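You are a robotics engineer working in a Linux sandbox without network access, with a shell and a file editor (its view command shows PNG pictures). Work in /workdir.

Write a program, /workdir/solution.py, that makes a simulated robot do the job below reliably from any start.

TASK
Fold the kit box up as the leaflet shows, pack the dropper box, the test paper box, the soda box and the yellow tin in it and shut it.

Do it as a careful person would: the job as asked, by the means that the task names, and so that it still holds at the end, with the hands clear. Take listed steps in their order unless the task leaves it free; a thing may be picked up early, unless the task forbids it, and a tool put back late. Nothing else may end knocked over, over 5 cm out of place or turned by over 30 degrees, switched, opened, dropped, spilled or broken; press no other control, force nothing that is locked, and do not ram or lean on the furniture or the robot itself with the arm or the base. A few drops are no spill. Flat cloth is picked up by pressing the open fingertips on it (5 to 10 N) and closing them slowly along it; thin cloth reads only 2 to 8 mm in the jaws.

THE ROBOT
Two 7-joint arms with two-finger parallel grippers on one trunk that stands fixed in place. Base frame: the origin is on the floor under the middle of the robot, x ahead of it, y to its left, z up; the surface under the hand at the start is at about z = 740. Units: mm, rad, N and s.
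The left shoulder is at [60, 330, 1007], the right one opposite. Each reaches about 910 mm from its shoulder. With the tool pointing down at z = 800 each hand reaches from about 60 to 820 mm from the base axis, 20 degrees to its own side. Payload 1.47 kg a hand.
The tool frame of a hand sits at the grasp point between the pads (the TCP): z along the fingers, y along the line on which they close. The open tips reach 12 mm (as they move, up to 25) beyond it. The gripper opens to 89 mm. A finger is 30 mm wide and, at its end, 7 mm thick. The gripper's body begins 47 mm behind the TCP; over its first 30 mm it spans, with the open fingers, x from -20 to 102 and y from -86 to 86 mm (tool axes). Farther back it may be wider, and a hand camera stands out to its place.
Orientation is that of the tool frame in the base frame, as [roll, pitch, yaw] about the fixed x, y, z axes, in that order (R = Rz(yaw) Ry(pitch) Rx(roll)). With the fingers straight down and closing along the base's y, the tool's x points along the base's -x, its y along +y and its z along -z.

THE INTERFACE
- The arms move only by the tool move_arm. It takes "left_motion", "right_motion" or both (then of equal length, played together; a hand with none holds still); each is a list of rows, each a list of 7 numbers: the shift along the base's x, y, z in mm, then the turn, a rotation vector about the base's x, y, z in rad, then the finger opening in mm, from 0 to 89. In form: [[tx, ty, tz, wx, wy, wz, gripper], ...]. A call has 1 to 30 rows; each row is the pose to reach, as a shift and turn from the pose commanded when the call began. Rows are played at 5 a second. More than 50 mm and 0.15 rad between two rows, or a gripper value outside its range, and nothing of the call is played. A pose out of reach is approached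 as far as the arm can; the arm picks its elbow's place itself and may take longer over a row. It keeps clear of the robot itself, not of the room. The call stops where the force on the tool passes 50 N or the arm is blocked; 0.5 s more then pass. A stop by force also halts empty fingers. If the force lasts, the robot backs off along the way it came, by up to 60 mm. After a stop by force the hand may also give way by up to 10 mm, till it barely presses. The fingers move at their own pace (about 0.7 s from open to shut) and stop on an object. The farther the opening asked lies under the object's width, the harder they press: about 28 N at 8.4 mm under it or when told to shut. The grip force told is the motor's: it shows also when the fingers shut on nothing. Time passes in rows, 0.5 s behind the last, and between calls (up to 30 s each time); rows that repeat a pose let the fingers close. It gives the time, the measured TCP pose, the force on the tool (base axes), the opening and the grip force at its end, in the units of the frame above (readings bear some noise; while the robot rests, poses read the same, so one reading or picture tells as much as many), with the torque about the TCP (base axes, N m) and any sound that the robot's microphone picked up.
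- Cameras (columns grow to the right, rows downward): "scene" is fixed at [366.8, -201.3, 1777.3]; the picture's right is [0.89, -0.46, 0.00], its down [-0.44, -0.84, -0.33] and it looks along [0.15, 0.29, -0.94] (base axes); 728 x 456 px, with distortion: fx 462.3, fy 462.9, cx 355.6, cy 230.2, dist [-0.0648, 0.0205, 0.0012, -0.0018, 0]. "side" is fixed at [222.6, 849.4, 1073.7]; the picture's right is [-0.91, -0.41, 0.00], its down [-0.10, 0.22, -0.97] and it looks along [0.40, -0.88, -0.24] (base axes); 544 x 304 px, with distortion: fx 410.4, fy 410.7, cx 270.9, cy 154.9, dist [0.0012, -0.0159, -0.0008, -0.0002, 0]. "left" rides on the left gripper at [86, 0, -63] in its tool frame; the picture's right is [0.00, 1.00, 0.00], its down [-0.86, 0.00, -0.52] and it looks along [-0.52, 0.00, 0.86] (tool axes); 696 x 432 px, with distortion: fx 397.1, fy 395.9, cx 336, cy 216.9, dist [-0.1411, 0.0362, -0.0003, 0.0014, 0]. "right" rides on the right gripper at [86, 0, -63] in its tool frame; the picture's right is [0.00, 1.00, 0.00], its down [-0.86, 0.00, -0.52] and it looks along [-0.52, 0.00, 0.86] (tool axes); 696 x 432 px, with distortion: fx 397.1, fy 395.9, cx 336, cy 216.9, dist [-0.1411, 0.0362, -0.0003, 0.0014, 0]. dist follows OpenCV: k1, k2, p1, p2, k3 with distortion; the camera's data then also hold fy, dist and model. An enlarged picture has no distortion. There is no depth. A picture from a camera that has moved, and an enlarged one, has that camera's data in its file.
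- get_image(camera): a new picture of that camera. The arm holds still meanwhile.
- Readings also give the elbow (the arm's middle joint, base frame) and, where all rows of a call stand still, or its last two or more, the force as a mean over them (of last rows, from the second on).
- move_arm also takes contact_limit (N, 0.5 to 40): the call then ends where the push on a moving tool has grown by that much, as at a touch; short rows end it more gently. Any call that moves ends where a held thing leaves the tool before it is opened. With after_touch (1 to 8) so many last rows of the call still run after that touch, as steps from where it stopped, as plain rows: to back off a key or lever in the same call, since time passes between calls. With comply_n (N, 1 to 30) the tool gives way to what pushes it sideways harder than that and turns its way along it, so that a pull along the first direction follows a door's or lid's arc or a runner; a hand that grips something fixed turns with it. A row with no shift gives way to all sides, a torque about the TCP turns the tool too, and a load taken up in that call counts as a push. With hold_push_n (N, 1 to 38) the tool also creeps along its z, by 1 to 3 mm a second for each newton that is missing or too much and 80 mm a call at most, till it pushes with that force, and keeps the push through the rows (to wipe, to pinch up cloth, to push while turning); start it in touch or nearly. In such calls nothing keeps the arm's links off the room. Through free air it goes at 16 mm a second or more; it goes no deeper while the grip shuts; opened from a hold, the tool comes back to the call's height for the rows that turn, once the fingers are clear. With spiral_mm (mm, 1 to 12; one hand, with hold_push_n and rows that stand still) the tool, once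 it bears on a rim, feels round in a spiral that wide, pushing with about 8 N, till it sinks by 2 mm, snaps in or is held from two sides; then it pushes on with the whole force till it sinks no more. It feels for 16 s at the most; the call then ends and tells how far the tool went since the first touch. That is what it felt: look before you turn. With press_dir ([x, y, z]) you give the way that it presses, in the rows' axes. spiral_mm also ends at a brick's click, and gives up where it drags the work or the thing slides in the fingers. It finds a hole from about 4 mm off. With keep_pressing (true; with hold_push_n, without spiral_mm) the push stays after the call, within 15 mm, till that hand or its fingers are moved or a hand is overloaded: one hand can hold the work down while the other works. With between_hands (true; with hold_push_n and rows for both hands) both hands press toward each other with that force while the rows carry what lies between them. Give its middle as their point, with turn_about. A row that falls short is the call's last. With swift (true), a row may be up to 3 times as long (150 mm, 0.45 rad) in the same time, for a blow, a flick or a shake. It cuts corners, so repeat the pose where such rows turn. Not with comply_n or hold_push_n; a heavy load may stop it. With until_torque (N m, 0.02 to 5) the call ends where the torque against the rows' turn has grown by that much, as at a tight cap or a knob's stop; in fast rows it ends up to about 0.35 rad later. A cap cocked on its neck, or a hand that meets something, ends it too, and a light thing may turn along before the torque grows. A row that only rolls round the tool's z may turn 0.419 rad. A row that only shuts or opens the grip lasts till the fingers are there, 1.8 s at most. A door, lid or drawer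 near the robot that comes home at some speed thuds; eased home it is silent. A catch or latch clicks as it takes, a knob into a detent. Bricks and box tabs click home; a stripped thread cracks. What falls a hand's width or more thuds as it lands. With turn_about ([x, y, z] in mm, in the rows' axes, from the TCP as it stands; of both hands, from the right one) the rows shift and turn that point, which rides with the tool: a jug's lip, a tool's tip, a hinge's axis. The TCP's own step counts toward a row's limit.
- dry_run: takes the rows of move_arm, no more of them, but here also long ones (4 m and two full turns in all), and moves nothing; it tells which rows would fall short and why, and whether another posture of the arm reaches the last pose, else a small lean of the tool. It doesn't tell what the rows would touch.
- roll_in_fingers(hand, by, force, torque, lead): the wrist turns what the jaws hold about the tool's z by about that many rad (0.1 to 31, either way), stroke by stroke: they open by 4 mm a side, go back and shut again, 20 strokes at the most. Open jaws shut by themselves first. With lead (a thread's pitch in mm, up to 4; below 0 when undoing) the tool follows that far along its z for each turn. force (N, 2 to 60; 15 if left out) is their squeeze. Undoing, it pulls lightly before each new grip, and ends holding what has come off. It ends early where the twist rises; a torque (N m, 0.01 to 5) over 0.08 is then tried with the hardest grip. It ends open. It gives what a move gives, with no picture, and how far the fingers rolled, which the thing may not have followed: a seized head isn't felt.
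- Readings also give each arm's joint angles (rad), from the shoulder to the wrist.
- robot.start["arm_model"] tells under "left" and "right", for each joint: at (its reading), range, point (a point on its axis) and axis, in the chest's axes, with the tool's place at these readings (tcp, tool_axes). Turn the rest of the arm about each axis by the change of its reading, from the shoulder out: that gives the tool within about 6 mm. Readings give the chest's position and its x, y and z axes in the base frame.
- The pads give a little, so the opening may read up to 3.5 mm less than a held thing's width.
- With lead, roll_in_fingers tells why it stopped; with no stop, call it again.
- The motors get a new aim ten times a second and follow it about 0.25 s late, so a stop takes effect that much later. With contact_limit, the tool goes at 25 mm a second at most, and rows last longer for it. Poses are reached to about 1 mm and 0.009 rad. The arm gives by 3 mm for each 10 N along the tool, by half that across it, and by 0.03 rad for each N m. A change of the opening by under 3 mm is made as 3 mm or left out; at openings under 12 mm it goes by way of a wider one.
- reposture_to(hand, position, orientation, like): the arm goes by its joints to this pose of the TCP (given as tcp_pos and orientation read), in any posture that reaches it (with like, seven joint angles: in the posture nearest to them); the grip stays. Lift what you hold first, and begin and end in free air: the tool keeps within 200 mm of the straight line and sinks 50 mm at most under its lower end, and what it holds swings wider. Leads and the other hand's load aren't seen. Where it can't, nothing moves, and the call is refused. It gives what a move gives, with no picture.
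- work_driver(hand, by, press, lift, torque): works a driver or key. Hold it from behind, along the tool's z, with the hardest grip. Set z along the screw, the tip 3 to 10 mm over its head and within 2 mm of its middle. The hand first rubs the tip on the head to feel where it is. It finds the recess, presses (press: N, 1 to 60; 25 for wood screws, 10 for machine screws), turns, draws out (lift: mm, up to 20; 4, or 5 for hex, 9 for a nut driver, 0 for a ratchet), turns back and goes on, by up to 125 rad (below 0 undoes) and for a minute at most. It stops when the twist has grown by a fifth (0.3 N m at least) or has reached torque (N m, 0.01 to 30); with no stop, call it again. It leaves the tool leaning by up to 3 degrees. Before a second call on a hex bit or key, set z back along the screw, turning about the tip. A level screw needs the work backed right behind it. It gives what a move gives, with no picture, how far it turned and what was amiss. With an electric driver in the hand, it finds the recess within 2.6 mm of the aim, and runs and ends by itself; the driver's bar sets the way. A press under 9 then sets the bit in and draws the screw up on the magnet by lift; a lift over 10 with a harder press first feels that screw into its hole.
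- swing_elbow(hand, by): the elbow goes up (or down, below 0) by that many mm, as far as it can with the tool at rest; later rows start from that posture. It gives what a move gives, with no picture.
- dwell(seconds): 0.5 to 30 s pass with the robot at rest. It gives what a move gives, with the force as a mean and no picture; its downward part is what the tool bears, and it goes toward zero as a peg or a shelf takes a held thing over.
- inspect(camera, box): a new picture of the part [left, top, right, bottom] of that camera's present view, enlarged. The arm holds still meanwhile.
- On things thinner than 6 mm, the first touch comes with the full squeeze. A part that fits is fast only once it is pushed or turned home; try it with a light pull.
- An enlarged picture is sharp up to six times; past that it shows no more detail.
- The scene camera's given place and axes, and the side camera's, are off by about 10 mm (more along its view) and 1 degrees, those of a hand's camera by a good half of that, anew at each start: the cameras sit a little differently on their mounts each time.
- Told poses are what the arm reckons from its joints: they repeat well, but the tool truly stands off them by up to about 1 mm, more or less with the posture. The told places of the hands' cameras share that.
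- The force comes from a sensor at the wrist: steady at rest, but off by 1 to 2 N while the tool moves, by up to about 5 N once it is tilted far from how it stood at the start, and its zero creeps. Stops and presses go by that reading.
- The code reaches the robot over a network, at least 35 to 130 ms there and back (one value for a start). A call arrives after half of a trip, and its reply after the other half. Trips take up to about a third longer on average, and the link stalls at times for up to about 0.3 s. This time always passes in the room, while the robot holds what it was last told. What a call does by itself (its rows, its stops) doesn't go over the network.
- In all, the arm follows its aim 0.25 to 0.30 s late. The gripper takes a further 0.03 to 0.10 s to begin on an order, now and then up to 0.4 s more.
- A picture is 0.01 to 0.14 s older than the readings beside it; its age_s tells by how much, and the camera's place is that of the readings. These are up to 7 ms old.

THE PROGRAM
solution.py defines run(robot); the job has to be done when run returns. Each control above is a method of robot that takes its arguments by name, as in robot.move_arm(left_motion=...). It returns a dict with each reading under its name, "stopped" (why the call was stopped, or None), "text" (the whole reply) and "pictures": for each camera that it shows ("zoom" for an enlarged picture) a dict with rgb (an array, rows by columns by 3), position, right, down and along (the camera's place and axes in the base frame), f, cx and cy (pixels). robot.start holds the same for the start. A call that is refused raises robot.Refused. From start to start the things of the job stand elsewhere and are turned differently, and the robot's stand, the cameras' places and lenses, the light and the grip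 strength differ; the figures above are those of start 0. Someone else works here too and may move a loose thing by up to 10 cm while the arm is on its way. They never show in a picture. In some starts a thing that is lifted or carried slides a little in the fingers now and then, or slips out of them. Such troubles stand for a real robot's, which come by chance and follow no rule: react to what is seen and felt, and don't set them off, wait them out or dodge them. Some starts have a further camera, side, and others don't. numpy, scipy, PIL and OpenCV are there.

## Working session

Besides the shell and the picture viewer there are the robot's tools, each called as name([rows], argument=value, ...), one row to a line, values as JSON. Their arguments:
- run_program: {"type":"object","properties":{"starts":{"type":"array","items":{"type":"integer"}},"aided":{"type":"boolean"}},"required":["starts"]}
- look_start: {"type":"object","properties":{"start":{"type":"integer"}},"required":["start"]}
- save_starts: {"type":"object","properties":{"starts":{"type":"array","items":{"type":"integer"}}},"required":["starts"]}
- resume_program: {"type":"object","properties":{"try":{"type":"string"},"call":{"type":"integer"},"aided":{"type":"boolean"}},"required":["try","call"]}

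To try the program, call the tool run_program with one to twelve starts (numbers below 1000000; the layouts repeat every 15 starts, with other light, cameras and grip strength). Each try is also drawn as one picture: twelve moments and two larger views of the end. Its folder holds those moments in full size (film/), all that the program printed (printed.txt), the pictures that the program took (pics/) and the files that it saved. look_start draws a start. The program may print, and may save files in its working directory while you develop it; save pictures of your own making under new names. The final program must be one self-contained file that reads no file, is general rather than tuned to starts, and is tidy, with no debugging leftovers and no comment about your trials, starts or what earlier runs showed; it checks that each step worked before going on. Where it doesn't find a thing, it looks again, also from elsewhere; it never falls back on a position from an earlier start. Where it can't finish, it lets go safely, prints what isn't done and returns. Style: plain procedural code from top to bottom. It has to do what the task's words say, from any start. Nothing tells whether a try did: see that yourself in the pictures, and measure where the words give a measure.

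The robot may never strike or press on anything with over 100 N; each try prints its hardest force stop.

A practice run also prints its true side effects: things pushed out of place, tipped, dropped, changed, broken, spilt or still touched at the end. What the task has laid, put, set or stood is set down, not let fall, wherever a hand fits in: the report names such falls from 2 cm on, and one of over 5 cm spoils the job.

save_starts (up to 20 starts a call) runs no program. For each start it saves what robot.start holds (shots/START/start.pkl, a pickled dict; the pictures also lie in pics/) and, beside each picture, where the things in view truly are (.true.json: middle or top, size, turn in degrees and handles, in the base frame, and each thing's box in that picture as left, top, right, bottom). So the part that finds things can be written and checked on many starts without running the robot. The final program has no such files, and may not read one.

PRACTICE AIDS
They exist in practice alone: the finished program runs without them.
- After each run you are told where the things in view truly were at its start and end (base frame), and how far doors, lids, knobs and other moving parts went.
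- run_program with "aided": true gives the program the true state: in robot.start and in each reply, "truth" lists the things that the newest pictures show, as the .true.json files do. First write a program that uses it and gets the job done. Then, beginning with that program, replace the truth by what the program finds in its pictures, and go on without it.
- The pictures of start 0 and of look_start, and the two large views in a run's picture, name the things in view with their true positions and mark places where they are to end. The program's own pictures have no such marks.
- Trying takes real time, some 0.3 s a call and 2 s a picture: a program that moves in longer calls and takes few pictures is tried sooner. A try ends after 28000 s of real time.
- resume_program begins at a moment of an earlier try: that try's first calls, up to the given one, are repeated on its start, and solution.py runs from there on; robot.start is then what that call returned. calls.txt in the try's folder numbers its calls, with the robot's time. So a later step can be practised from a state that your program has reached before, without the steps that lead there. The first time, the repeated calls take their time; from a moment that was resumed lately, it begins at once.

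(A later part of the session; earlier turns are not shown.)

```bash
cd /workdir/dev; cat x1.py; echo -----; cat x2.py; echo -----; cat x3.py; echo ----; cat mock.py; echo ----; cat off.py; echo ---; cat mont.py
```

```text
def run(robot):
    begin(robot); true_box()
    F,L=S['F'],S['L']; m=S['mirror']
    move({F:[at(0,-150,200,-90)],L:[at(0,300,200,90)]})
    drag(S.get('xc',585),-63*m,0 if m>0 else 180)
    move({F:[at(0,-200,150,-90)],L:[at(0,220,150,90)]})
    show('dragged'); true_box(False)
    hold_down(L,0,35,90,(0,0.5))
    for side,sec in ((1,6),(-1,10)):
        brace(L,(side,0))
        true_box()
        h=crease(F,(81.5*side,-35),(side,0),46.5,-90,141)
        dwell(sec)
        let_go(F,h,(side,0),46.5,-90)
        show('rest'); log('holder',L)
    true_box(False)
    for side,sec in ((-1,4),(1,8)):
        fold_ear(F,side,-1,152,sec); show('ear')
    move({F:[at(0,-150,150,-90)]})
    brace(L,(0,-1),2); true_box()
    zoom('side',place(0,0,20),220,'d')
    roll_front(F)
    lift_off(L)
    move({F:[at(0,-250,200,0)],L:[at(0,300,200,90)]})
    zoom('scene',place(0,0,20),300,'a'); zoom('side',place(0,0,20),220,'b')
-----


def run(robot):
    begin(robot); true_box()
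    F,L=S['F'],S['L']; m=S['mirror']
    if S.get('mock'): move({F:[at(0,-150,200,0)],L:[at(0,35,9,90,(0,.5))]})
    lock_front(F)
    if not S.get('mock') and angles().get('IW',0)<75:
        move({F:[shifted(F,A(0,0,90))]}); return
    move({F:[at(0,-83,14,0,g=0)]},rest=3)
    lift_off(L)
    for side in (-1,1):
        fold_ear(L,side,1,152,4); show('ear')
    move({F:[at(0,-83,14,0,g=30),at(0,-83,HIGH,0,g=30)],L:[at(0,300,HIGH,90)]})
    move({F:[at(0,-83,130,-90,(0,-0.5))]})
    hold_down(F,0,175,-90,(0,-0.5))
    for side in (1,-1):
        brace(F,(side,0)); true_box()
        h=crease(L,(77*side,245),(side,0),38.7,90,115); dwell(5)
        let_go(L,h,(side,0),38.7,90); show('wing')
    brace(F,(0,1)); true_box()
    move({L:[at(0,340,HIGH,45)]})
    h=crease(L,(0,297.4),(0,1),37,0,163); dwell(6)
    let_go(L,h,(0,1),37,0); show('flap')
    lift_off(F,130)
    true_box()
    hold_down(F,0,0,-90,(0,-0.3),12)
    raise_lid(L)
    lift_off(F,130); true_box()
    zoom('side',place(0,60,60),260,'d')
    shut(F,L)
    move({F:[at(0,-250,200,0)],L:[at(0,300,200,90)]})
    zoom('scene',place(0,0,20),300,'a'); zoom('side',place(0,0,20),220,'b')
-----


def run(robot):
    begin(robot); true_box()
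    F,L=S['F'],S['L']; m=S['mirror']; S['push']=27
    if S.get('mock'): move({F:[at(0,-76,52,0,(0,-.7))],L:[at(0,300,95,0)]})
    raise_lid(L)
    true_box()
    stand_lid(L); true_box()
    shut(F,L)
    move({F:[shifted(F,A(0,0,100))],L:[shifted(L,A(0,0,100))]})
    move({F:[at(0,-250,200,0)],L:[at(0,300,200,90)]})
    zoom('scene',place(0,0,20),300,'a'); zoom('side',place(0,0,20),220,'b')
----
"""offline reach / clearance check: python dev/mock.py [xc] [mirror]; runs solution.run with an ideal robot"""
import sys,pickle,numpy as np
sys.path.insert(0,'/workdir/dev'); sys.path.insert(0,'/workdir')
from kin import fk,ik,rv,AM
from scipy.spatial.transform import Rotation as Rot
def spheres(g):
    w=g/2; t=np.sqrt(55**2-(g/2-9)**2)-29.9; L=[]
    for s in (1,-1):
        L+=[(x,s*(w+3.5),t-z,4.5) for x in(-10,0,10) for z in (4,14,24,34)]+[(0,s*(w+7),t-z,6) for z in (16,28,40)]
        L+=[(0,s*(22+w*0.6),-28,15),(0,s*(35+w*0.4),-45,15),(0,s*25,-72,28),(0,s*15,-105,36)]
    L+=[(0,0,-135,40),(0,0,-170,43),(0,0,-210,46),(0,0,-245,46),(90,0,-83,22),(65,0,-103,13),(-42,0,-102,25)]
    return np.array(L,float)
def cloud(h,q,p,R,g):
    s=spheres(g); C=np.c_[p+s[:,:3]@R.T,s[:,3]]
    _,_,P,Z=fk(h,q); top=p-R[:,2]*245
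    ex=[np.r_[a+(b-a)*k,r] for a,b,r in((top,P[5],48),(P[5],P[3],48),(P[3],P[1],55)) for k in np.linspace(0,1,7)]
    return np.vstack([C,ex])
class Refused(Exception): pass
class Mock:
    Refused=Refused
    def __init__(s,shot=5):
        d=pickle.load(open(f'/workdir/shots/{shot}/start.pkl','rb'))
        s.q={h:np.array(d[h+'_joint angles']) for h in('left','right')}
        s.p={h:np.array(d[h+'_tcp_pos']) for h in s.q}; s.R={h:Rot.from_euler('xyz',d[h+'_orientation']).as_matrix() for h in s.q}
        s.g={h:89. for h in s.q}; s.t=0; s.n=0; s.start=s.reply(); s.q0={h:s.q[h].copy() for h in s.q}
    def reply(s,stopped=None):
        r=dict(stopped=stopped,text='',time=s.t,pictures={k:None for k in('left','right','scene','side','zoom')})
        for h in s.q:
            r[h+'_tcp_pos']=s.p[h].tolist(); r[h+'_orientation']=Rot.from_matrix(s.R[h]).as_euler('xyz').tolist()
            r[h+'_joint angles']=s.q[h].tolist(); r[h+'_wrist_force']=[0,0,0]; r[h+'_ft_torque']=[0,0,0]; r[h+'_gripper_width']=s.g[h]
        return r
    def get_image(s,**k): return s.reply()
    def inspect(s,**k): return s.reply()
    def dwell(s,seconds): s.t+=seconds; return s.reply()
    def move_arm(s,left_motion=None,right_motion=None,**kw):
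        s.n+=1; M={h:m for h,m in(('left',left_motion),('right',right_motion)) if m}
        p0={h:s.p[h].copy() for h in M}; R0={h:s.R[h].copy() for h in M}; worst=(1e9,); err=(0,); low=(1e9,); lim=(9,)
        for i in range(len(next(iter(M.values())))):
            for h,m in M.items():
                p=p0[h]+m[i][:3]; R=rv(m[i][3:6])@R0[h]
                assert np.linalg.norm(p-s.p[h])<=50.01 and Rot.from_matrix(R@s.R[h].T).magnitude()<=0.15,('row too long',s.n,i,np.linalg.norm(p-s.p[h]),Rot.from_matrix(R@s.R[h].T).magnitude())
                s.p[h],s.R[h],s.g[h]=p,R,m[i][6]
                q=s.q[h].copy(); q[2]*=0.9
                s.q[h],ep,er=ik(h,q,p,R); err=max(err,(ep+er*100,h,i))
                mg=np.minimum(s.q[h]-AM[h]['range'][:,0],AM[h]['range'][:,1]-s.q[h]); lim=min(lim,(mg.min(),h,int(mg.argmin())+1))
            a,b=[cloud(h,s.q[h],s.p[h],s.R[h],s.g[h]) for h in('left','right')]
            D=np.linalg.norm(a[:,None,:3]-b[None,:,:3],axis=2)-a[:,None,3]-b[None,:,3]
            k=np.unravel_index(D.argmin(),D.shape); worst=min(worst,(D.min(),int(k[0]),int(k[1]),i))
            for h,c in(('left',a),('right',b)):
                idx=[j for j in range(len(c)) if c[j,3]>10]; z=c[idx,2]-c[idx,3]-740; low=min(low,(z.min(),h,idx[int(z.argmin())]))
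            s.t+=0.2
        s.t+=0.6
        msg=[]
        if worst[0]<CLR: msg.append('CLEAR %.0f (l%d r%d row%d)'%worst)
        if err[0]>2: msg.append('REACH %.0f %s row%d'%err)
        if lim[0]<0.15: msg.append('LIMIT %.2f %s j%d'%lim)
        if low[0]<25: msg.append('LOW %.0f %s %d'%low)
        if msg: print('    call',s.n,*msg)
        return s.reply('changed by as much' if 'contact_limit' in kw else None)
CLR=20
if __name__=='__main__':
    import solution as s
    xc=float(sys.argv[1]) if len(sys.argv)>1 else 610; m=int(sys.argv[2]) if len(sys.argv)>2 else 1
    s.S['mock']=1; s.S['xc']=xc; s.set_box(xc,-73*m,0 if m>0 else 180); R=Mock(int(sys.argv[3]) if len(sys.argv)>3 else 5); s.run(R); print('time',R.t,'calls',R.n)
----
"""offline helpers"""
import sys,pickle,glob,json,time,numpy as np,cv2
sys.path.insert(0,'/workdir/dev')
np.set_printoptions(precision=2,suppress=True,linewidth=200)
def load(*names):
    G={'cv2':cv2}
    exec(''.join(open('/workdir/dev/%s.py'%n).read() for n in ('core',)+names),G)
    G['S']['mount']={h:np.zeros(6) for h in('left','right')}
    return G
def surveys():
    for f in sorted(glob.glob('/workdir/runs/*/survey.pkl')):
        d=pickle.load(open(f,'rb')); d['name']=f.split('/')[-2]
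        for e in d['log']: e['P']['hand']=e['cam']; e['P']['g']=e['g']
        yield d
def true_pose(T):
    loc={'right side':(81.5,0),'left side':(-81.5,0),'front wall':(0,-86.6),'back wall':(0,86.5),'lid':(0,134.8),'lid flap':(0,297.4),'left lid wing':(-77,216.2),'right lid wing':(77,216.2),'wall top':(0,-134.8)}
    P=[(0,0)]; Q=[T['kit box']['centre'][:2]]
    for n,p in loc.items():
        if 'kit box '+n in T: P.append(p); Q.append(T['kit box '+n]['pivot'][:2])
    P=np.array(P)@[1,1j]; Q=np.array(Q)@[1,1j]
    z=np.sum((Q-Q.mean())*np.conj(P-P.mean())); z/=abs(z); o=Q.mean()-z*P.mean()
    return np.array([o.real,o.imag,np.degrees(np.angle(z))])
def save(name,rows):
    im=np.vstack([np.hstack(r) for r in rows]); cv2.imwrite('/workdir/v/%s.png'%name,np.nan_to_num(im).clip(0,255).astype(np.uint8)[...,::-1]); print(im.shape)
---
import sys,glob,os
from PIL import Image, ImageDraw
# usage: mont.py out cols width files...   (files relative to the last run folder unless they exist)
out,cols,w=sys.argv[1],int(sys.argv[2]),int(sys.argv[3])
d=os.environ.get('RUN') or sorted(glob.glob('/workdir/runs/*'))[-1]
fs=[]
for a in sys.argv[4:]:
    g=sorted(glob.glob(a)) or sorted(glob.glob(d+'/'+a)) or sorted(glob.glob(d+'/'+a+'.png'))
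    fs+=[x for x in g if x.endswith('.png')]
ims=[Image.open(f).convert('RGB') for f in fs]
ims=[i.resize((w,int(i.height*w/i.width)),Image.LANCZOS) for i in ims]
h=max(i.height for i in ims); rows=(len(ims)+cols-1)//cols
W=Image.new('RGB',(w*cols,h*rows)); D=ImageDraw.Draw(W)
for k,(i,f) in enumerate(zip(ims,fs)):
    W.paste(i,(w*(k%cols),h*(k//cols))); D.text((w*(k%cols)+3,h*(k//cols)+2),'/'.join(f.split('/')[-2:])[:-4],fill=(255,255,0))
W.save('/workdir/v/'+out+'.png'); print(d,len(fs),W.size)
```

```bash
cd /workdir; cat dev/lay.py; python3 dev/lay.py; ls runs | tail -20; ls runs/028*; cat runs/028*/printed.txt | head -120
```

```text
import json,glob,numpy as np
def layout(s):
    T={}
    for f in glob.glob(f'/workdir/shots/{s}/pics/*.true.json'):
        for t in json.load(open(f))['things']: T[t['name']]=t
    return T
if __name__=='__main__':
    for s in range(15):
        T=layout(s); b=T['kit box']; out='%2d box %s %4d |'%(s,b['centre'][:2],b['yaw'])
        for n in ('test paper box','yellow tin','dropper box','soda box'):
            if n in T:
                c=T[n]['centre']; d=np.hypot(c[0]-60,abs(c[1])-330); out+=' %s(%d,%d) y%d d%d'%(n[:2],c[0],c[1],T[n]['yaw'],d)
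            else: out+=' %s?'%n[:2]
        print(out)
    print(sorted(T)); print(T['test paper box'],T['yellow tin'],T['dropper box'],T['soda box'])
 0 box [609.0, 100.0]  164 | te(485,311) y-23 d425 ye(592,348) y76 d532 dr(558,-312) y-155 d498 so(737,-159) y178 d698
 1 box [567.0, 30.0]  -21 | te(530,385) y-45 d473 ye(731,426) y12 d677 dr(487,-230) y58 d438 so(735,-245) y71 d680
 2 box [500.0, 9.0]  153 | te(538,276) y130 d481 ye(722,227) y-89 d669 dr(622,-401) y-53 d566 so(670,-293) y52 d611
 3 box [546.0, -1.0]   17 | te(657,230) y116 d605 ye(630,339) y-72 d570 dr(813,-287) y89 d754 so(547,-315) y31 d487
 4 box [606.0, 70.0]  174 | te(811,211) y-107 d760 ye(492,278) y-19 d435 dr(648,-390) y141 d591 so(786,-47) y138 d779
 5 box [631.0, 114.0] -177 | te(488,331) y-132 d428 ye(768,315) y-132 d708 dr(666,-342) y-174 d606 so(462,-425) y-86 d413
 6 box [619.0, 162.0]  145 | te(541,363) y-152 d482 ye(727,409) y-132 d671 dr(557,-244) y-110 d504 so(746,-143) y113 d711
 7 box [517.0, 14.0]  151 | te(444,376) y136 d386 ye(542,292) y-56 d483 dr(414,-420) y-123 d365 so(505,-324) y-35 d445
 8 box [624.0, 86.0]  173 | te(466,352) y-124 d406 ye(726,359) y151 d666 dr(537,-294) y165 d478 so(634,-310) y110 d574
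 9 box [634.0, -110.0]   23 | te(513,282) y-94 d455 ye(603,304) y-110 d543 dr(526,-351) y16 d466 so(625,-375) y28 d566
10 box [631.0, 80.0]  176 | te(649,391) y-147 d592 ye(791,293) y-157 d731 dr(567,-316) y64 d507 so(752,-283) y-51 d693
11 box [658.0, 4.0]  168 | te(544,243) y103 d491 ye(759,277) y-109 d701 dr(502,-376) y-86 d444 so(774,-345) y92 d714
12 box [600.0, 23.0]   19 | te(609,367) y-87 d550 ye(766,243) y-81 d711 dr(656,-242) y168 d602 so(738,-269) y-97 d680
13 box [596.0, 74.0] -167 | te(683,359) y41 d623 ye(693,281) y84 d634 dr(636,-329) y43 d576 so(745,-355) y-161 d685
14 box [604.0, -87.0] -157 | te(683,257) y-74 d627 ye(736,138) y-19 d702 dr(485,-305) y-64 d425 so(525,-402) y-53 d470
['dropper box', 'kit box', 'kit box back wall', 'kit box front wall', 'kit box inner wall', 'kit box inside', 'kit box left front ear', 'kit box lid', 'kit box right back ear', 'kit box right front ear', 'kit box right lid wing', 'kit box right side', 'kit box wall top', 'soda box', 'test paper box', 'yellow tin']
{'name': 'test paper box', 'centre': [683.0, 257.0, 749.0], 'size': [60.0, 36.0, 19.0], 'yaw': -74.0, 'tilt': 0, 'foot_top_z': [740.0, 759.0], 'box': [427, 263, 482, 305]} {'name': 'yellow tin', 'centre': [736.0, 138.0, 749.0], 'size': [46.0, 46.0, 19.0], 'yaw': -19.0, 'tilt': 0, 'foot_top_z': [740.0, 759.0], 'box': [338, 298, 375, 333]} {'name': 'dropper box', 'centre': [485.0, -305.0, 750.0], 'size': [85.0, 30.0, 20.0], 'yaw': -64.0, 'tilt': 0, 'foot_top_z': [740.0, 760.0], 'box': [-28, 113, -12, 143]} {'name': 'soda box', 'centre': [525.0, -402.0, 750.0], 'size': [50.0, 38.0, 20.0], 'yaw': -53.0, 'tilt': 0, 'foot_top_z': [740.0, 760.0]}
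022_start5
023_start5
024_start5
025_start5
026_start5
027_start5
028_start5
029_start0
029_start1
029_start2
029_start3
029_start4
029_start5
029_start6
029_start7
030_start6
031_start12
031_start2
031_start3
031_start4
a.json
a.png
b.json
b.png
calls.txt
e1.json
e1.png
e2.json
e2.png
f.json
f.png
film
film.png
pics
printed.txt
solution.py
   #3 right joints allow a turn about the tool's z of: [3.491, -3.84]
   pinch 2.9 r[  0.1 297.3  20.8] F[-0.5 -1.4  0.5]
   lid r[ -0.  198.6 200.2] F[0.  1.1 0.5]
#6 t=374 lid [601.0, 73.0, 743.0] 180.0 1 sR89 sL89 fL90 FW90 WT90 IW89 LID13 FL30 wR90 wL92
#10 t=380 lid let go [602.0, 73.0, 741.0] 180.0 0 sR89 sL89 fL90 FW90 WT91 IW88 LID-1 FL71 wR90 wL92
   22 r[ -0.3 280.2  64.2] F[-0.4  0.5  0.1]
#17 t=389 22 [602.0, 73.0, 741.0] 180.0 0 sR89 sL89 fL90 FW90 WT92 IW88 LID2 FL71 wR90 wL92
   94 r[ -0.7  88.  172.6] F[-0.5  0.6  0.3]
#20 t=394 94 [602.0, 73.0, 742.0] 180.0 0 sR90 sL90 fL90 FW90 WT92 IW87 LID10 FL71 wR90 wL92
#24 t=404 rest [603.0, 73.0, 741.0] 180.0 0 sR90 sL90 fL90 FW90 WT92 IW87 FL71 wR90 wL92
   46 l[  0.9 -75.7  51.5] F[-2.5 -0.1 19.7] r[  0.2  39.1 101.4] F[-1.2  0.7  1.6]
#30 t=413 46 [603.0, 73.0, 741.0] 180.0 0 fL90 bR90 bL90 FW90 WT93 IW86 BW90 LID45 FL71 wR90 wL92
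   #31 left joints allow a turn about the tool's z of: [2.618, -3.665]
   #31 SHORT left 14.3
#34 t=417 F off [601.0, 80.0, 741.0] -180.0 0 sR90 sL90 bR90 bL90 WT93 BW90 LID42 FL71 wR90 wL92
   68 r[ 0.3 23.  80.7] F[-0.4  0.3  2.7]
#37 t=419 68 [602.0, 82.0, 741.0] -180.0 0 sR90 sL90 bR90 bL90 WT93 BW90 LID63 FL71 wR90 wL92
   A on l[ -0.3 -57.3  95.5] F[-0.1  0.5  1.1] r[ 0.1 23.3 80.1] F[-0.4  0.2  0.2]
#41 t=423 A on [601.0, 84.0, 741.0] -180.0 0 fL90 bR90 bL90 FW89 WT93 IW86 BW90 LID67 FL71 wR90 wL92
   backed l[ -0.5 -57.5  95.5] F[-0.3  0.2  0.8] r[  0.2 101.   27.9] F[-0.2 -0.1  0.4]
#47 t=428 backed [601.0, 84.0, 741.0] -180.0 0 bR90 bL90 FW89 WT93 IW86 BW90 LID66 FL71 wR90 wL92
   tucked l[ -0.5 -46.1  88.5] F[-0.6 -0.4  0.6] r[  0.1 101.   27.9] F[-0.3  0.1  0.5]
#50 t=431 tucked [600.0, 74.0, 741.0] 180.0 0 fL90 bR90 bL90 FW89 WT93 IW86 BW90 LID70 FL113 wL92
   80 l[ -0.4 -50.8  64.7] F[-0.4 -0.3  0.5] r[  0.3 101.4  27.9] F[-0.3  0.7  0.5]
#54 t=434 80 [600.0, 72.0, 741.0] 180.0 0 fL90 bR90 bL90 FW89 WT93 IW86 BW90 LID79 FL108 wL92
   open l[ -0.3 -67.   72.4] F[-0.4 -0.3  1. ] r[  0.  100.8  28.1] F[-0.3  0.   0.3]
#57 t=436 open [600.0, 77.0, 741.0] 180.0 0 fL90 bR90 bL90 FW89 WT93 IW86 BW89 LID80 FL94 wL92
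   92 l[ -0.5 -68.1  39.9] F[-0.1 -0.1  0.5] r[  0.1 100.8  28.1] F[-0.4  0.1  0.3]
#60 t=439 92 [600.0, 79.0, 741.0] 180.0 0 fL90 bR90 bL90 FW89 WT93 IW86 BW89 LID93 FL87 wL92
#65 t=452 F gone [600.0, 79.0, 741.0] 180.0 0 fL90 bR89 bL89 FW89 WT93 IW86 BW87 LID92 FL87 wL92
#68 t=456 shut? [600.0, 79.0, 741.0] 180.0 0 sR90 sL90 fL90 FW89 WT93 IW86 LID92 FL87 wR90 wL92
#71 t=487 shut? [600.0, 79.0, 741.0] 180.0 0 sR90 sL90 fL90 FW89 WT93 IW86 LID92 FL87 wR90 wL92
#74 t=518 shut? [600.0, 79.0, 741.0] 180.0 0 sR90 sL90 fL90 FW89 WT93 IW86 LID92 FL87 wR90 wL92
```

View /workdir/runs/028_start5/film.png

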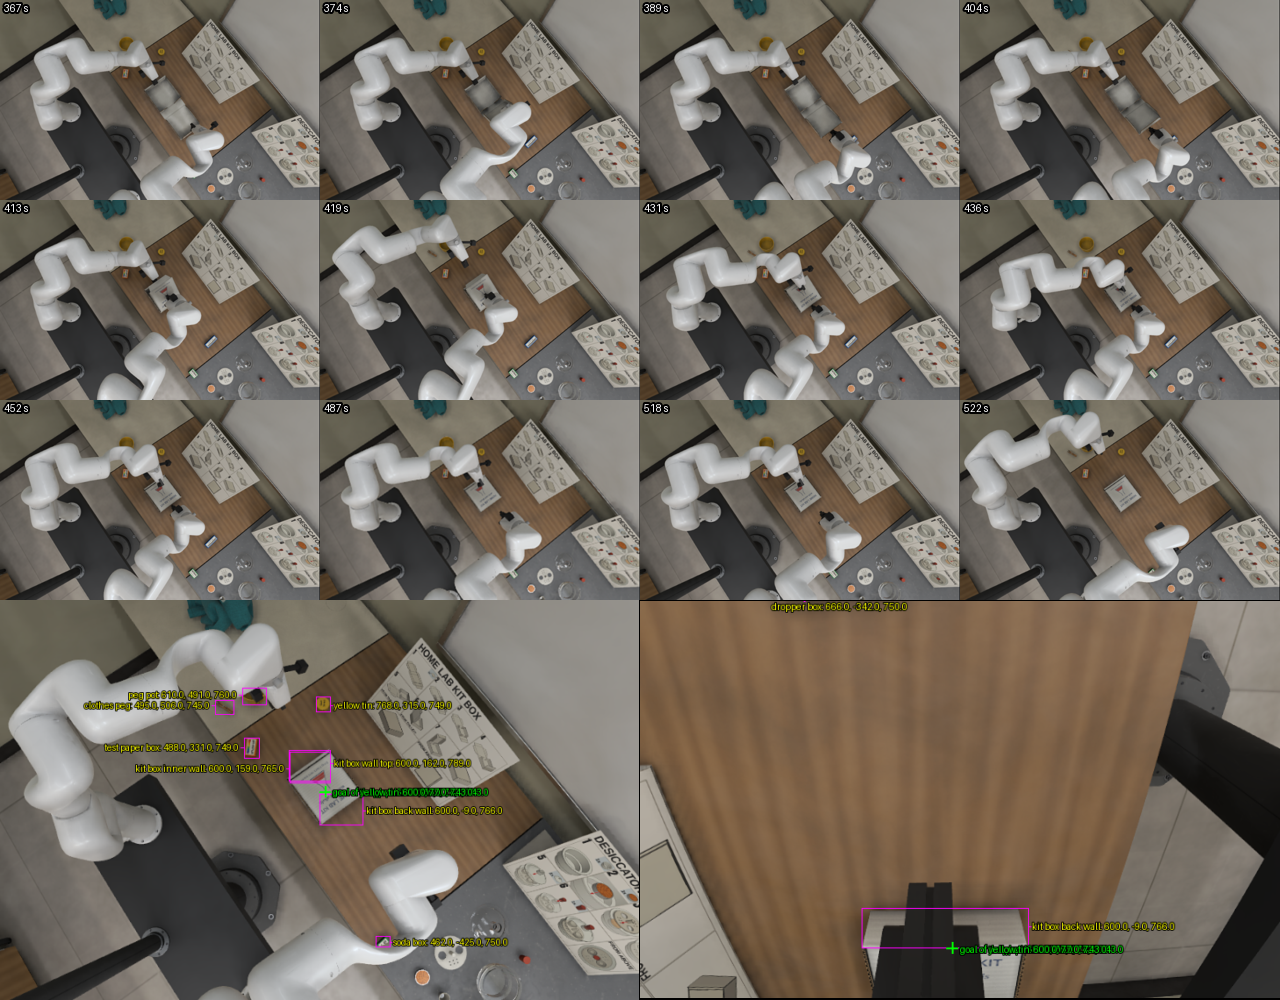

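```bash
cd /workdir; cat runs/020_start5/printed.txt | cut -c1-170 | head -90; echo ......; cat runs/026_start5/printed.txt | cut -c1-170 | head -110
```

```text
   press l[  1.4 -40.1   5.6] F[-1.6 -0.8  7.1] r[  0.5 221.1   5.7] F[-2.5  1.2  7.9]
   dragged l[  3.  -41.7   5.7] F[ 0.8 -2.8  7.2] r[  3.1 219.3   6. ] F[ 2.  -1.5  6.8]
#13 t=23 dragged [600.0, 73.0, 742.0] -180.0 0 
   hold r[ 2.8 33.8  9.3] F[-8.7  3.6 26.5]
   brace r[ 2.8 33.8  9.3] F[-1.8 -1.1 27. ]
    table [52.  1.] [ 0.2  0.2 -0.1]
    lift 0 [44.9  2.5] [ 7.7 -0.3 -0.2]
    lift 15 [42.6 12.6] [ 8.7  0.  -2.7]
    lift 30 [33.4 23.4] [ 0.1 -0.1 -0.5]
    lift 48 [ 8.  21.5] [0.1 0.1 0. ]
   #27 SHORT left 24.3
#29 t=46 lifted [601.0, 74.0, 741.0] -179.0 0 sL6
    over [-24.   29.7] [1.8 0.  4.9]
    over [-27.6  26.9] [1.8 0.  5.6]
#34 t=55 held [600.0, 75.0, 741.0] -178.0 0 sL135 fL-1 bL-1
#38 t=66 rest [600.0, 75.0, 741.0] -178.0 0 sL79 fL-1 bL-1
   holder r[-2.4 34.1  9.2] F[-4.6 -0.2 27.3]
   brace r[-2.6 34.2  9.3] F[ 6.  -3.5 26.5]
    table [52.4  0.9] [ 0.  -0.1  0.2]
    lift 0 [46.7  0.4] [-7.2  0.5  4.1]
    lift 15 [45.8  8.7] [-7.4  0.6 -2. ]
    lift 30 [41.1 19.3] [-8.9  0.4 -1.4]
    lift 48 [30.7 33.3] [-9.9 -1.7  3. ]
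#51 t=83 lifted [601.0, 74.0, 741.0] -179.0 0 sR17 sL79 fL-1 bL-1
    over [-26.7  28.2] [-2.3  0.4  3.9]
    over [-27.9  27.1] [-2.9  1.2  5.8]
#56 t=92 held [601.0, 73.0, 741.0] -179.0 0 sR136 sL79 fR-2 fL-1 bR-2 bL-1
#60 t=106 rest [601.0, 73.0, 741.0] -179.0 0 sR81 sL79 fR-1 fL-1 bR-1 bL-1
   holder r[-0.5 35.9  9.4] F[ 4.7 -1.6 27.4]
   ear l[-57.9 -70.1   9.7] F[ 0.6 -0.2  0.1]
#64 t=112 held [601.0, 73.0, 741.0] -179.0 0 sR78 sL79 fR146 fL-1 bR-1 bL-1
#68 t=120 ear [600.0, 73.0, 741.0] -179.0 0 sR78 sL79 fR85 bR-1 bL-1
   ear l[ 57.5 -69.6   9.2] F[-0.9 -0.2  0. ]
#72 t=126 held [600.0, 73.0, 741.0] -179.0 0 sR78 sL77 fR85 fL147 bR-1 bL-1
#76 t=138 ear [600.0, 73.0, 741.0] -180.0 0 sR78 sL77 fR85 fL87 bR-1 bL-1
   brace r[-1.6 34.8  9.3] F[-1.5  2.6 27.8]
    table [53.9  0.8] [-0.3  0.1  0. ]
    lift 0 [47.9  0.3] [-0.6 -8.   2.2]
    lift 15 [46.6 13. ] [ 0.7 -7.9  0.4]
    lift 30 [42.9 25.2] [-0.  -9.2  1.5]
    lift 48 [34.4 38.5] [-0.8 -8.5  3. ]
#92 t=158 lifted [600.0, 73.0, 741.0] -180.0 0 sR78 sL77 fR85 fL87 bR-1 bL-1 WT5
    over [ 3.9 40.1] [ 0.3 -2.7  1. ]
    over [ 2.1 40.9] [ 1.8 -3.6  0.9]
#97 t=165 held [600.0, 73.0, 741.0] -180.0 0 sR78 sL77 fR85 fL87 bR-1 bL-1 FW8 WT64 IW11
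   pinched 2.9 l[  -1.4 -135.7   19.7] F[-1.1  0.6  0.7]
#100 t=169 pinched [600.0, 73.0, 741.0] -180.0 0 sR78 sL77 fR85 fL87 bR-1 bL-1 FW3 WT76 IW10
   raised l[ -1.  -88.4  69.5] F[-0.8 -3.5 -5.4]
#103 t=173 raised [600.0, 73.0, 743.0] -180.0 1 sR78 sL77 fR88 fL88 bR-1 bL-1 FW86 WT10 IW-7 BW2
#107 t=176 let go [600.0, 73.0, 741.0] -179.0 0 sR78 sL77 fR85 fL87 bR-1 bL-1 FW41 WT36 IW1
   up l[ -1.1 -92.5  79.6] F[-0.8 -0.8  0.6]
#112 t=181 up [600.0, 73.0, 741.0] -179.0 0 sR78 sL77 fR85 fL87 bR-1 bL-1 FW72 WT46 IW2
   roll l[ -1.  -69.8  78.1] F[ 0.1 -0.5  1.5]
#115 t=183 roll [600.0, 73.0, 741.0] -179.0 0 sR78 sL77 fR86 fL87 bR-1 bL-1 FW77 WT58 IW5
   roll l[ -0.9 -57.5  65.4] F[-0.7  0.2  4.6]
#118 t=185 roll [600.0, 73.0, 741.0] -179.0 0 sR80 sL80 fR97 fL99 bR-1 bL-1 FW82 WT69 IW10
   roll l[ -1.  -53.7  54.4] F[-1.4  1.5  6. ]
#121 t=187 roll [600.0, 73.0, 741.0] -179.0 0 sR86 sL86 fR100 fL102 bR-1 bL-1 FW83 WT80 IW13
   open l[ -0.8 -74.9  52.3] F[0.5 0.5 3.3]
#124 t=190 open [600.0, 73.0, 741.0] -179.0 0 sR88 sL88 fR92 fL94 bR-1 bL-1 FW78 WT89 IW11
   down l[ -0.5 -72.3  47.3] F[-9.4 -2.5 20.3]
#127 t=192 down [600.0, 73.0, 741.0] -180.0 0 sR90 sL91 fR100 fL102 bR-1 bL-1 FW91 WT91 IW7
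   down l[  2.1 -80.5  23.8] F[ -2.5 -10.7  13.9]
#130 t=194 down [601.0, 73.0, 741.0] -180.0 0 sR90 sL90 fR92 fL92 bR-1 bL-1 FW91 WT97 IW60
   pinch 39.2 l[  2.1 -80.4  22.7] F[-2.7 -2.  12.8]
#133 t=197 pinch [601.0, 73.0, 741.0] -180.0 0 sR90 sL90 fR92 fL92 bR-1 bL-1 FW91 WT96 IW60
   #134 stopped: stopped in row 4 (left hand): the held thing left the tool; the commanded pose is now the measured one
#136 t=200 locked? [600.0, 73.0, 741.0] -180.0 0 sR81 sL80 fR85 fL87 bR-1 bL-1 FW52 WT55 IW33
   #137 SHORT right 21.0
......
   #3 right joints allow a turn about the tool's z of: [1.571, -4.887]
    table [44.9  1. ] [-0.3 -0.2  0.5]
    lift 0 [36.3  1. ] [9.8 0.1 0.1]
    lift 15 [34.1  9.8] [10.5  0.4 -2.3]
    lift 30 [29.7 19.7] [10.   1.6 -0.4]
    lift 48 [20.8 30.6] [9.3 1.3 3.3]
#12 t=263 lifted [606.0, 71.0, 742.0] 179.0 0 sR89 sL89 bR88 bL85 IW102 wL21
    over [-23.3  19.4] [ 1.1 -1.3  5.3]
    over [-25.5  14.6] [ 0.5 -2.3  4.9]
#17 t=271 held [607.0, 71.0, 742.0] 179.0 0 sR89 sL89 bR88 bL85 IW102 wL154
#21 t=282 wing [607.0, 71.0, 742.0] 179.0 0 sR89 sL89 bR88 bL85 IW102 wL92
   #22 left joints allow a turn about the tool's z of: [5.585, -1.571]
   brace l[ -2.2 174.5   9.6] F[ 4.2  2.5 27.8]
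    table [44.4  0.9] [-0.3 -0.4  0.4]
    lift 0 [37.3  0.6] [-10.4   1.9   6.2]
    lift 15 [37.1  6.9] [-9.1  0.4 -1.7]
    lift 30 [32.7 15.5] [-11.3   1.6  -1.4]
    lift 48 [23.4 27.6] [-11.4   1.6   4.8]
#34 t=298 lifted [604.0, 73.0, 742.0] -179.0 0 sR89 sL89 bR88 bL85 IW102 wR17 wL92
    over [-25.5  18.3] [-2.  -1.9  4.9]
    over [-25.7  15. ] [-1.1 -3.4  4.8]
#39 t=307 held [604.0, 73.0, 742.0] -179.0 0 sR89 sL89 bR88 bL85 IW102 wR152 wL92
#43 t=316 wing [604.0, 73.0, 742.0] -179.0 0 sR89 sL89 bR88 bL85 IW102 wR90 wL92
   brace l[  1.2 173.5   9.2] F[-2.1 -4.7 27.2]
    table [42.1  0.8] [-1.1 -0.5  2. ]
    lift 0 [38.3  0.7] [-1.3  9.7  2.5]
    lift 15 [36.6 10.4] [ 1.6  9.9 -0.7]
    lift 30 [32.3 20.2] [-1.2  9.8  1.8]
    lift 48 [23.9 30.7] [-2.2  9.   5.5]
#57 t=335 lifted [604.0, 73.0, 742.0] -179.0 0 sR89 sL89 bR88 bL85 IW102 FL21 wR90 wL92
    over [-27.3   6.7] [-0.7 -0.1  3.7]
    over [-25.3   5.4] [-1.2  1.4  6.6]
#62 t=343 held [604.0, 73.0, 742.0] -179.0 0 sR89 sL89 bR88 bL85 WT77 IW102 FL172 wR90 wL92
#66 t=355 flap [604.0, 72.0, 742.0] -179.0 0 sR89 sL89 bR88 bL85 WT77 IW102 FL103 wR90 wL92
   #67 SHORT left 25.9
   top l[ -0.  -76.7  54.7] F[-0.6 -0.2  0. ]
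   #73 heard: click, click
   top l[  1.6 -75.7  52. ] F[-7.2 -0.5 19.5]
#75 t=367 seated? [600.0, 73.0, 741.0] 180.0 0 sR89 sL89 fR90 fL90 FW90 WT90 IW90 FL103 wL92
   pinch 2.9 r[  0.1 297.1  20.9] F[-0.7 -0.7  0.3]
   lid r[ -0.6 184.3 193.4] F[1.3 0.9 0.8]
#81 t=374 lid [602.0, 73.0, 742.0] 179.0 1 sL89 fR90 fL90 FW90 WT91 IW88 LID14 FL77 wR90 wL92
#85 t=380 lid let go [602.0, 73.0, 741.0] 180.0 0 sR90 sL90 fR90 fL90 FW90 WT92 IW87 LID-1 FL90 wR90
   22 r[ -0.3 281.1  65.1] F[-0.4  0.4  0.4]
#92 t=391 22 [603.0, 73.0, 742.0] 180.0 0 sL90 fR90 fL90 FW90 WT92 IW87 LID2 FL90 wR90 wL92
   94 r[ -0.5  88.4 172.8] F[-0.4  0.9  0.3]
#95 t=396 94 [603.0, 73.0, 743.0] 180.0 1 sL90 fR90 fL90 FW90 WT93 IW86 LID10 FL90 wR90 wL92
#99 t=407 rest [603.0, 73.0, 741.0] 180.0 0 sL90 fR90 fL90 FW90 WT93 IW86 FL90 wR90 wL92
   20 l[  0.6 -76.4  51.4] F[-2.1 -0.1 19.5] r[ -0.1  56.7 168.2] F[-0.7  1.1  0.3]
#104 t=412 20 [603.0, 74.0, 742.0] 180.0 1 sR90 sL90 fR90 fL90 FW90 WT93 IW86 LID18 FL90 wR90
   40 l[  0.6 -76.3  51.4] F[-1.6  0.1 19.3] r[ -0.5  16.6 146.8] F[-0.9  0.6  0.7]
#107 t=414 40 [603.0, 74.0, 742.0] 180.0 0 sR90 sL90 fR90 fL90 FW90 WT93 IW86 LID39 FL90 wR90
   50 l[  0.6 -76.1  51.4] F[-1.5  0.4 19.4] r[ -0.4   1.5 132. ] F[0.  0.5 0.9]
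#112 t=416 50 [603.0, 74.0, 742.0] 180.0 0 sL90 fR90 fL90 FW90 WT93 IW86 LID48 FL90 wR90 wL92
   60 l[  0.6 -76.1  51.4] F[-1.5  0.5 19.5] r[  0.3 -12.2 114.3] F[-0.2  0.8  1.3]
#116 t=418 60 [603.0, 74.0, 741.0] 180.0 0 sL90 fR90 fL90 FW90 WT93 IW86 LID59 FL90 wR90 wL92
   #118 SHORT left 17.2
   F off l[ -4.7 -96.4  72.5] F[-0.7 -0.2 -0.5]
   70 l[  -0.1 -112.9   30.7] F[-0.7 -0.4 -0.4] r[ -0.2 -30.7  95.7] F[-0.6 -0.1  1.2]
#122 t=425 70 [599.0, 92.0, 741.0] 180.0 0 sL90 fR90 fL90 FW89 WT93 IW86 LID66 FL90 wR90 wL92
   76 l[  -0.1 -112.7   30.7] F[-0.8 -0.5 -0.6] r[  0.1 -41.   84.2] F[-0.2  0.2  1.2]
#125 t=427 76 [599.0, 91.0, 741.0] 180.0 0 sL90 fR90 fL90 FW89 WT93 IW86 LID73 FL90 wR90 wL92
   81 l[   0.3 -114.2   30.9] F[ 0.2 -2.5 -0.7] r[  1.6 -46.8  79.7] F[-3.   4.6  9. ]
#128 t=429 81 [601.0, 93.0, 741.0] -179.0 0 sL90 fR90 fL90 FW90 WT93 IW86 LID75 FL90 wR90 wL92
   #129 SHORT right 17.6
   86 l[   1.  -116.3   31.4] F[ 0.1 -5.6 -0.2] r[  4.5 -51.1  79.6] F[-4.   9.  20.3]
#131 t=430 86 [604.0, 96.0, 741.0] -178.0 0 sL90 fR91 fL91 FW90 WT93 IW86 LID75 FL90 wR90 wL92
#136 t=445 shut? [602.0, 100.0, 741.0] -178.0 0 sR90 sL90 fR90 fL90 FW89 WT93 IW86 LID59 wR90 wL91
#139 t=466 shut? [602.0, 100.0, 741.0] -178.0 0 sR90 sL90 fR90 fL90 FW89 WT93 IW86 LID59 wR90 wL91
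```

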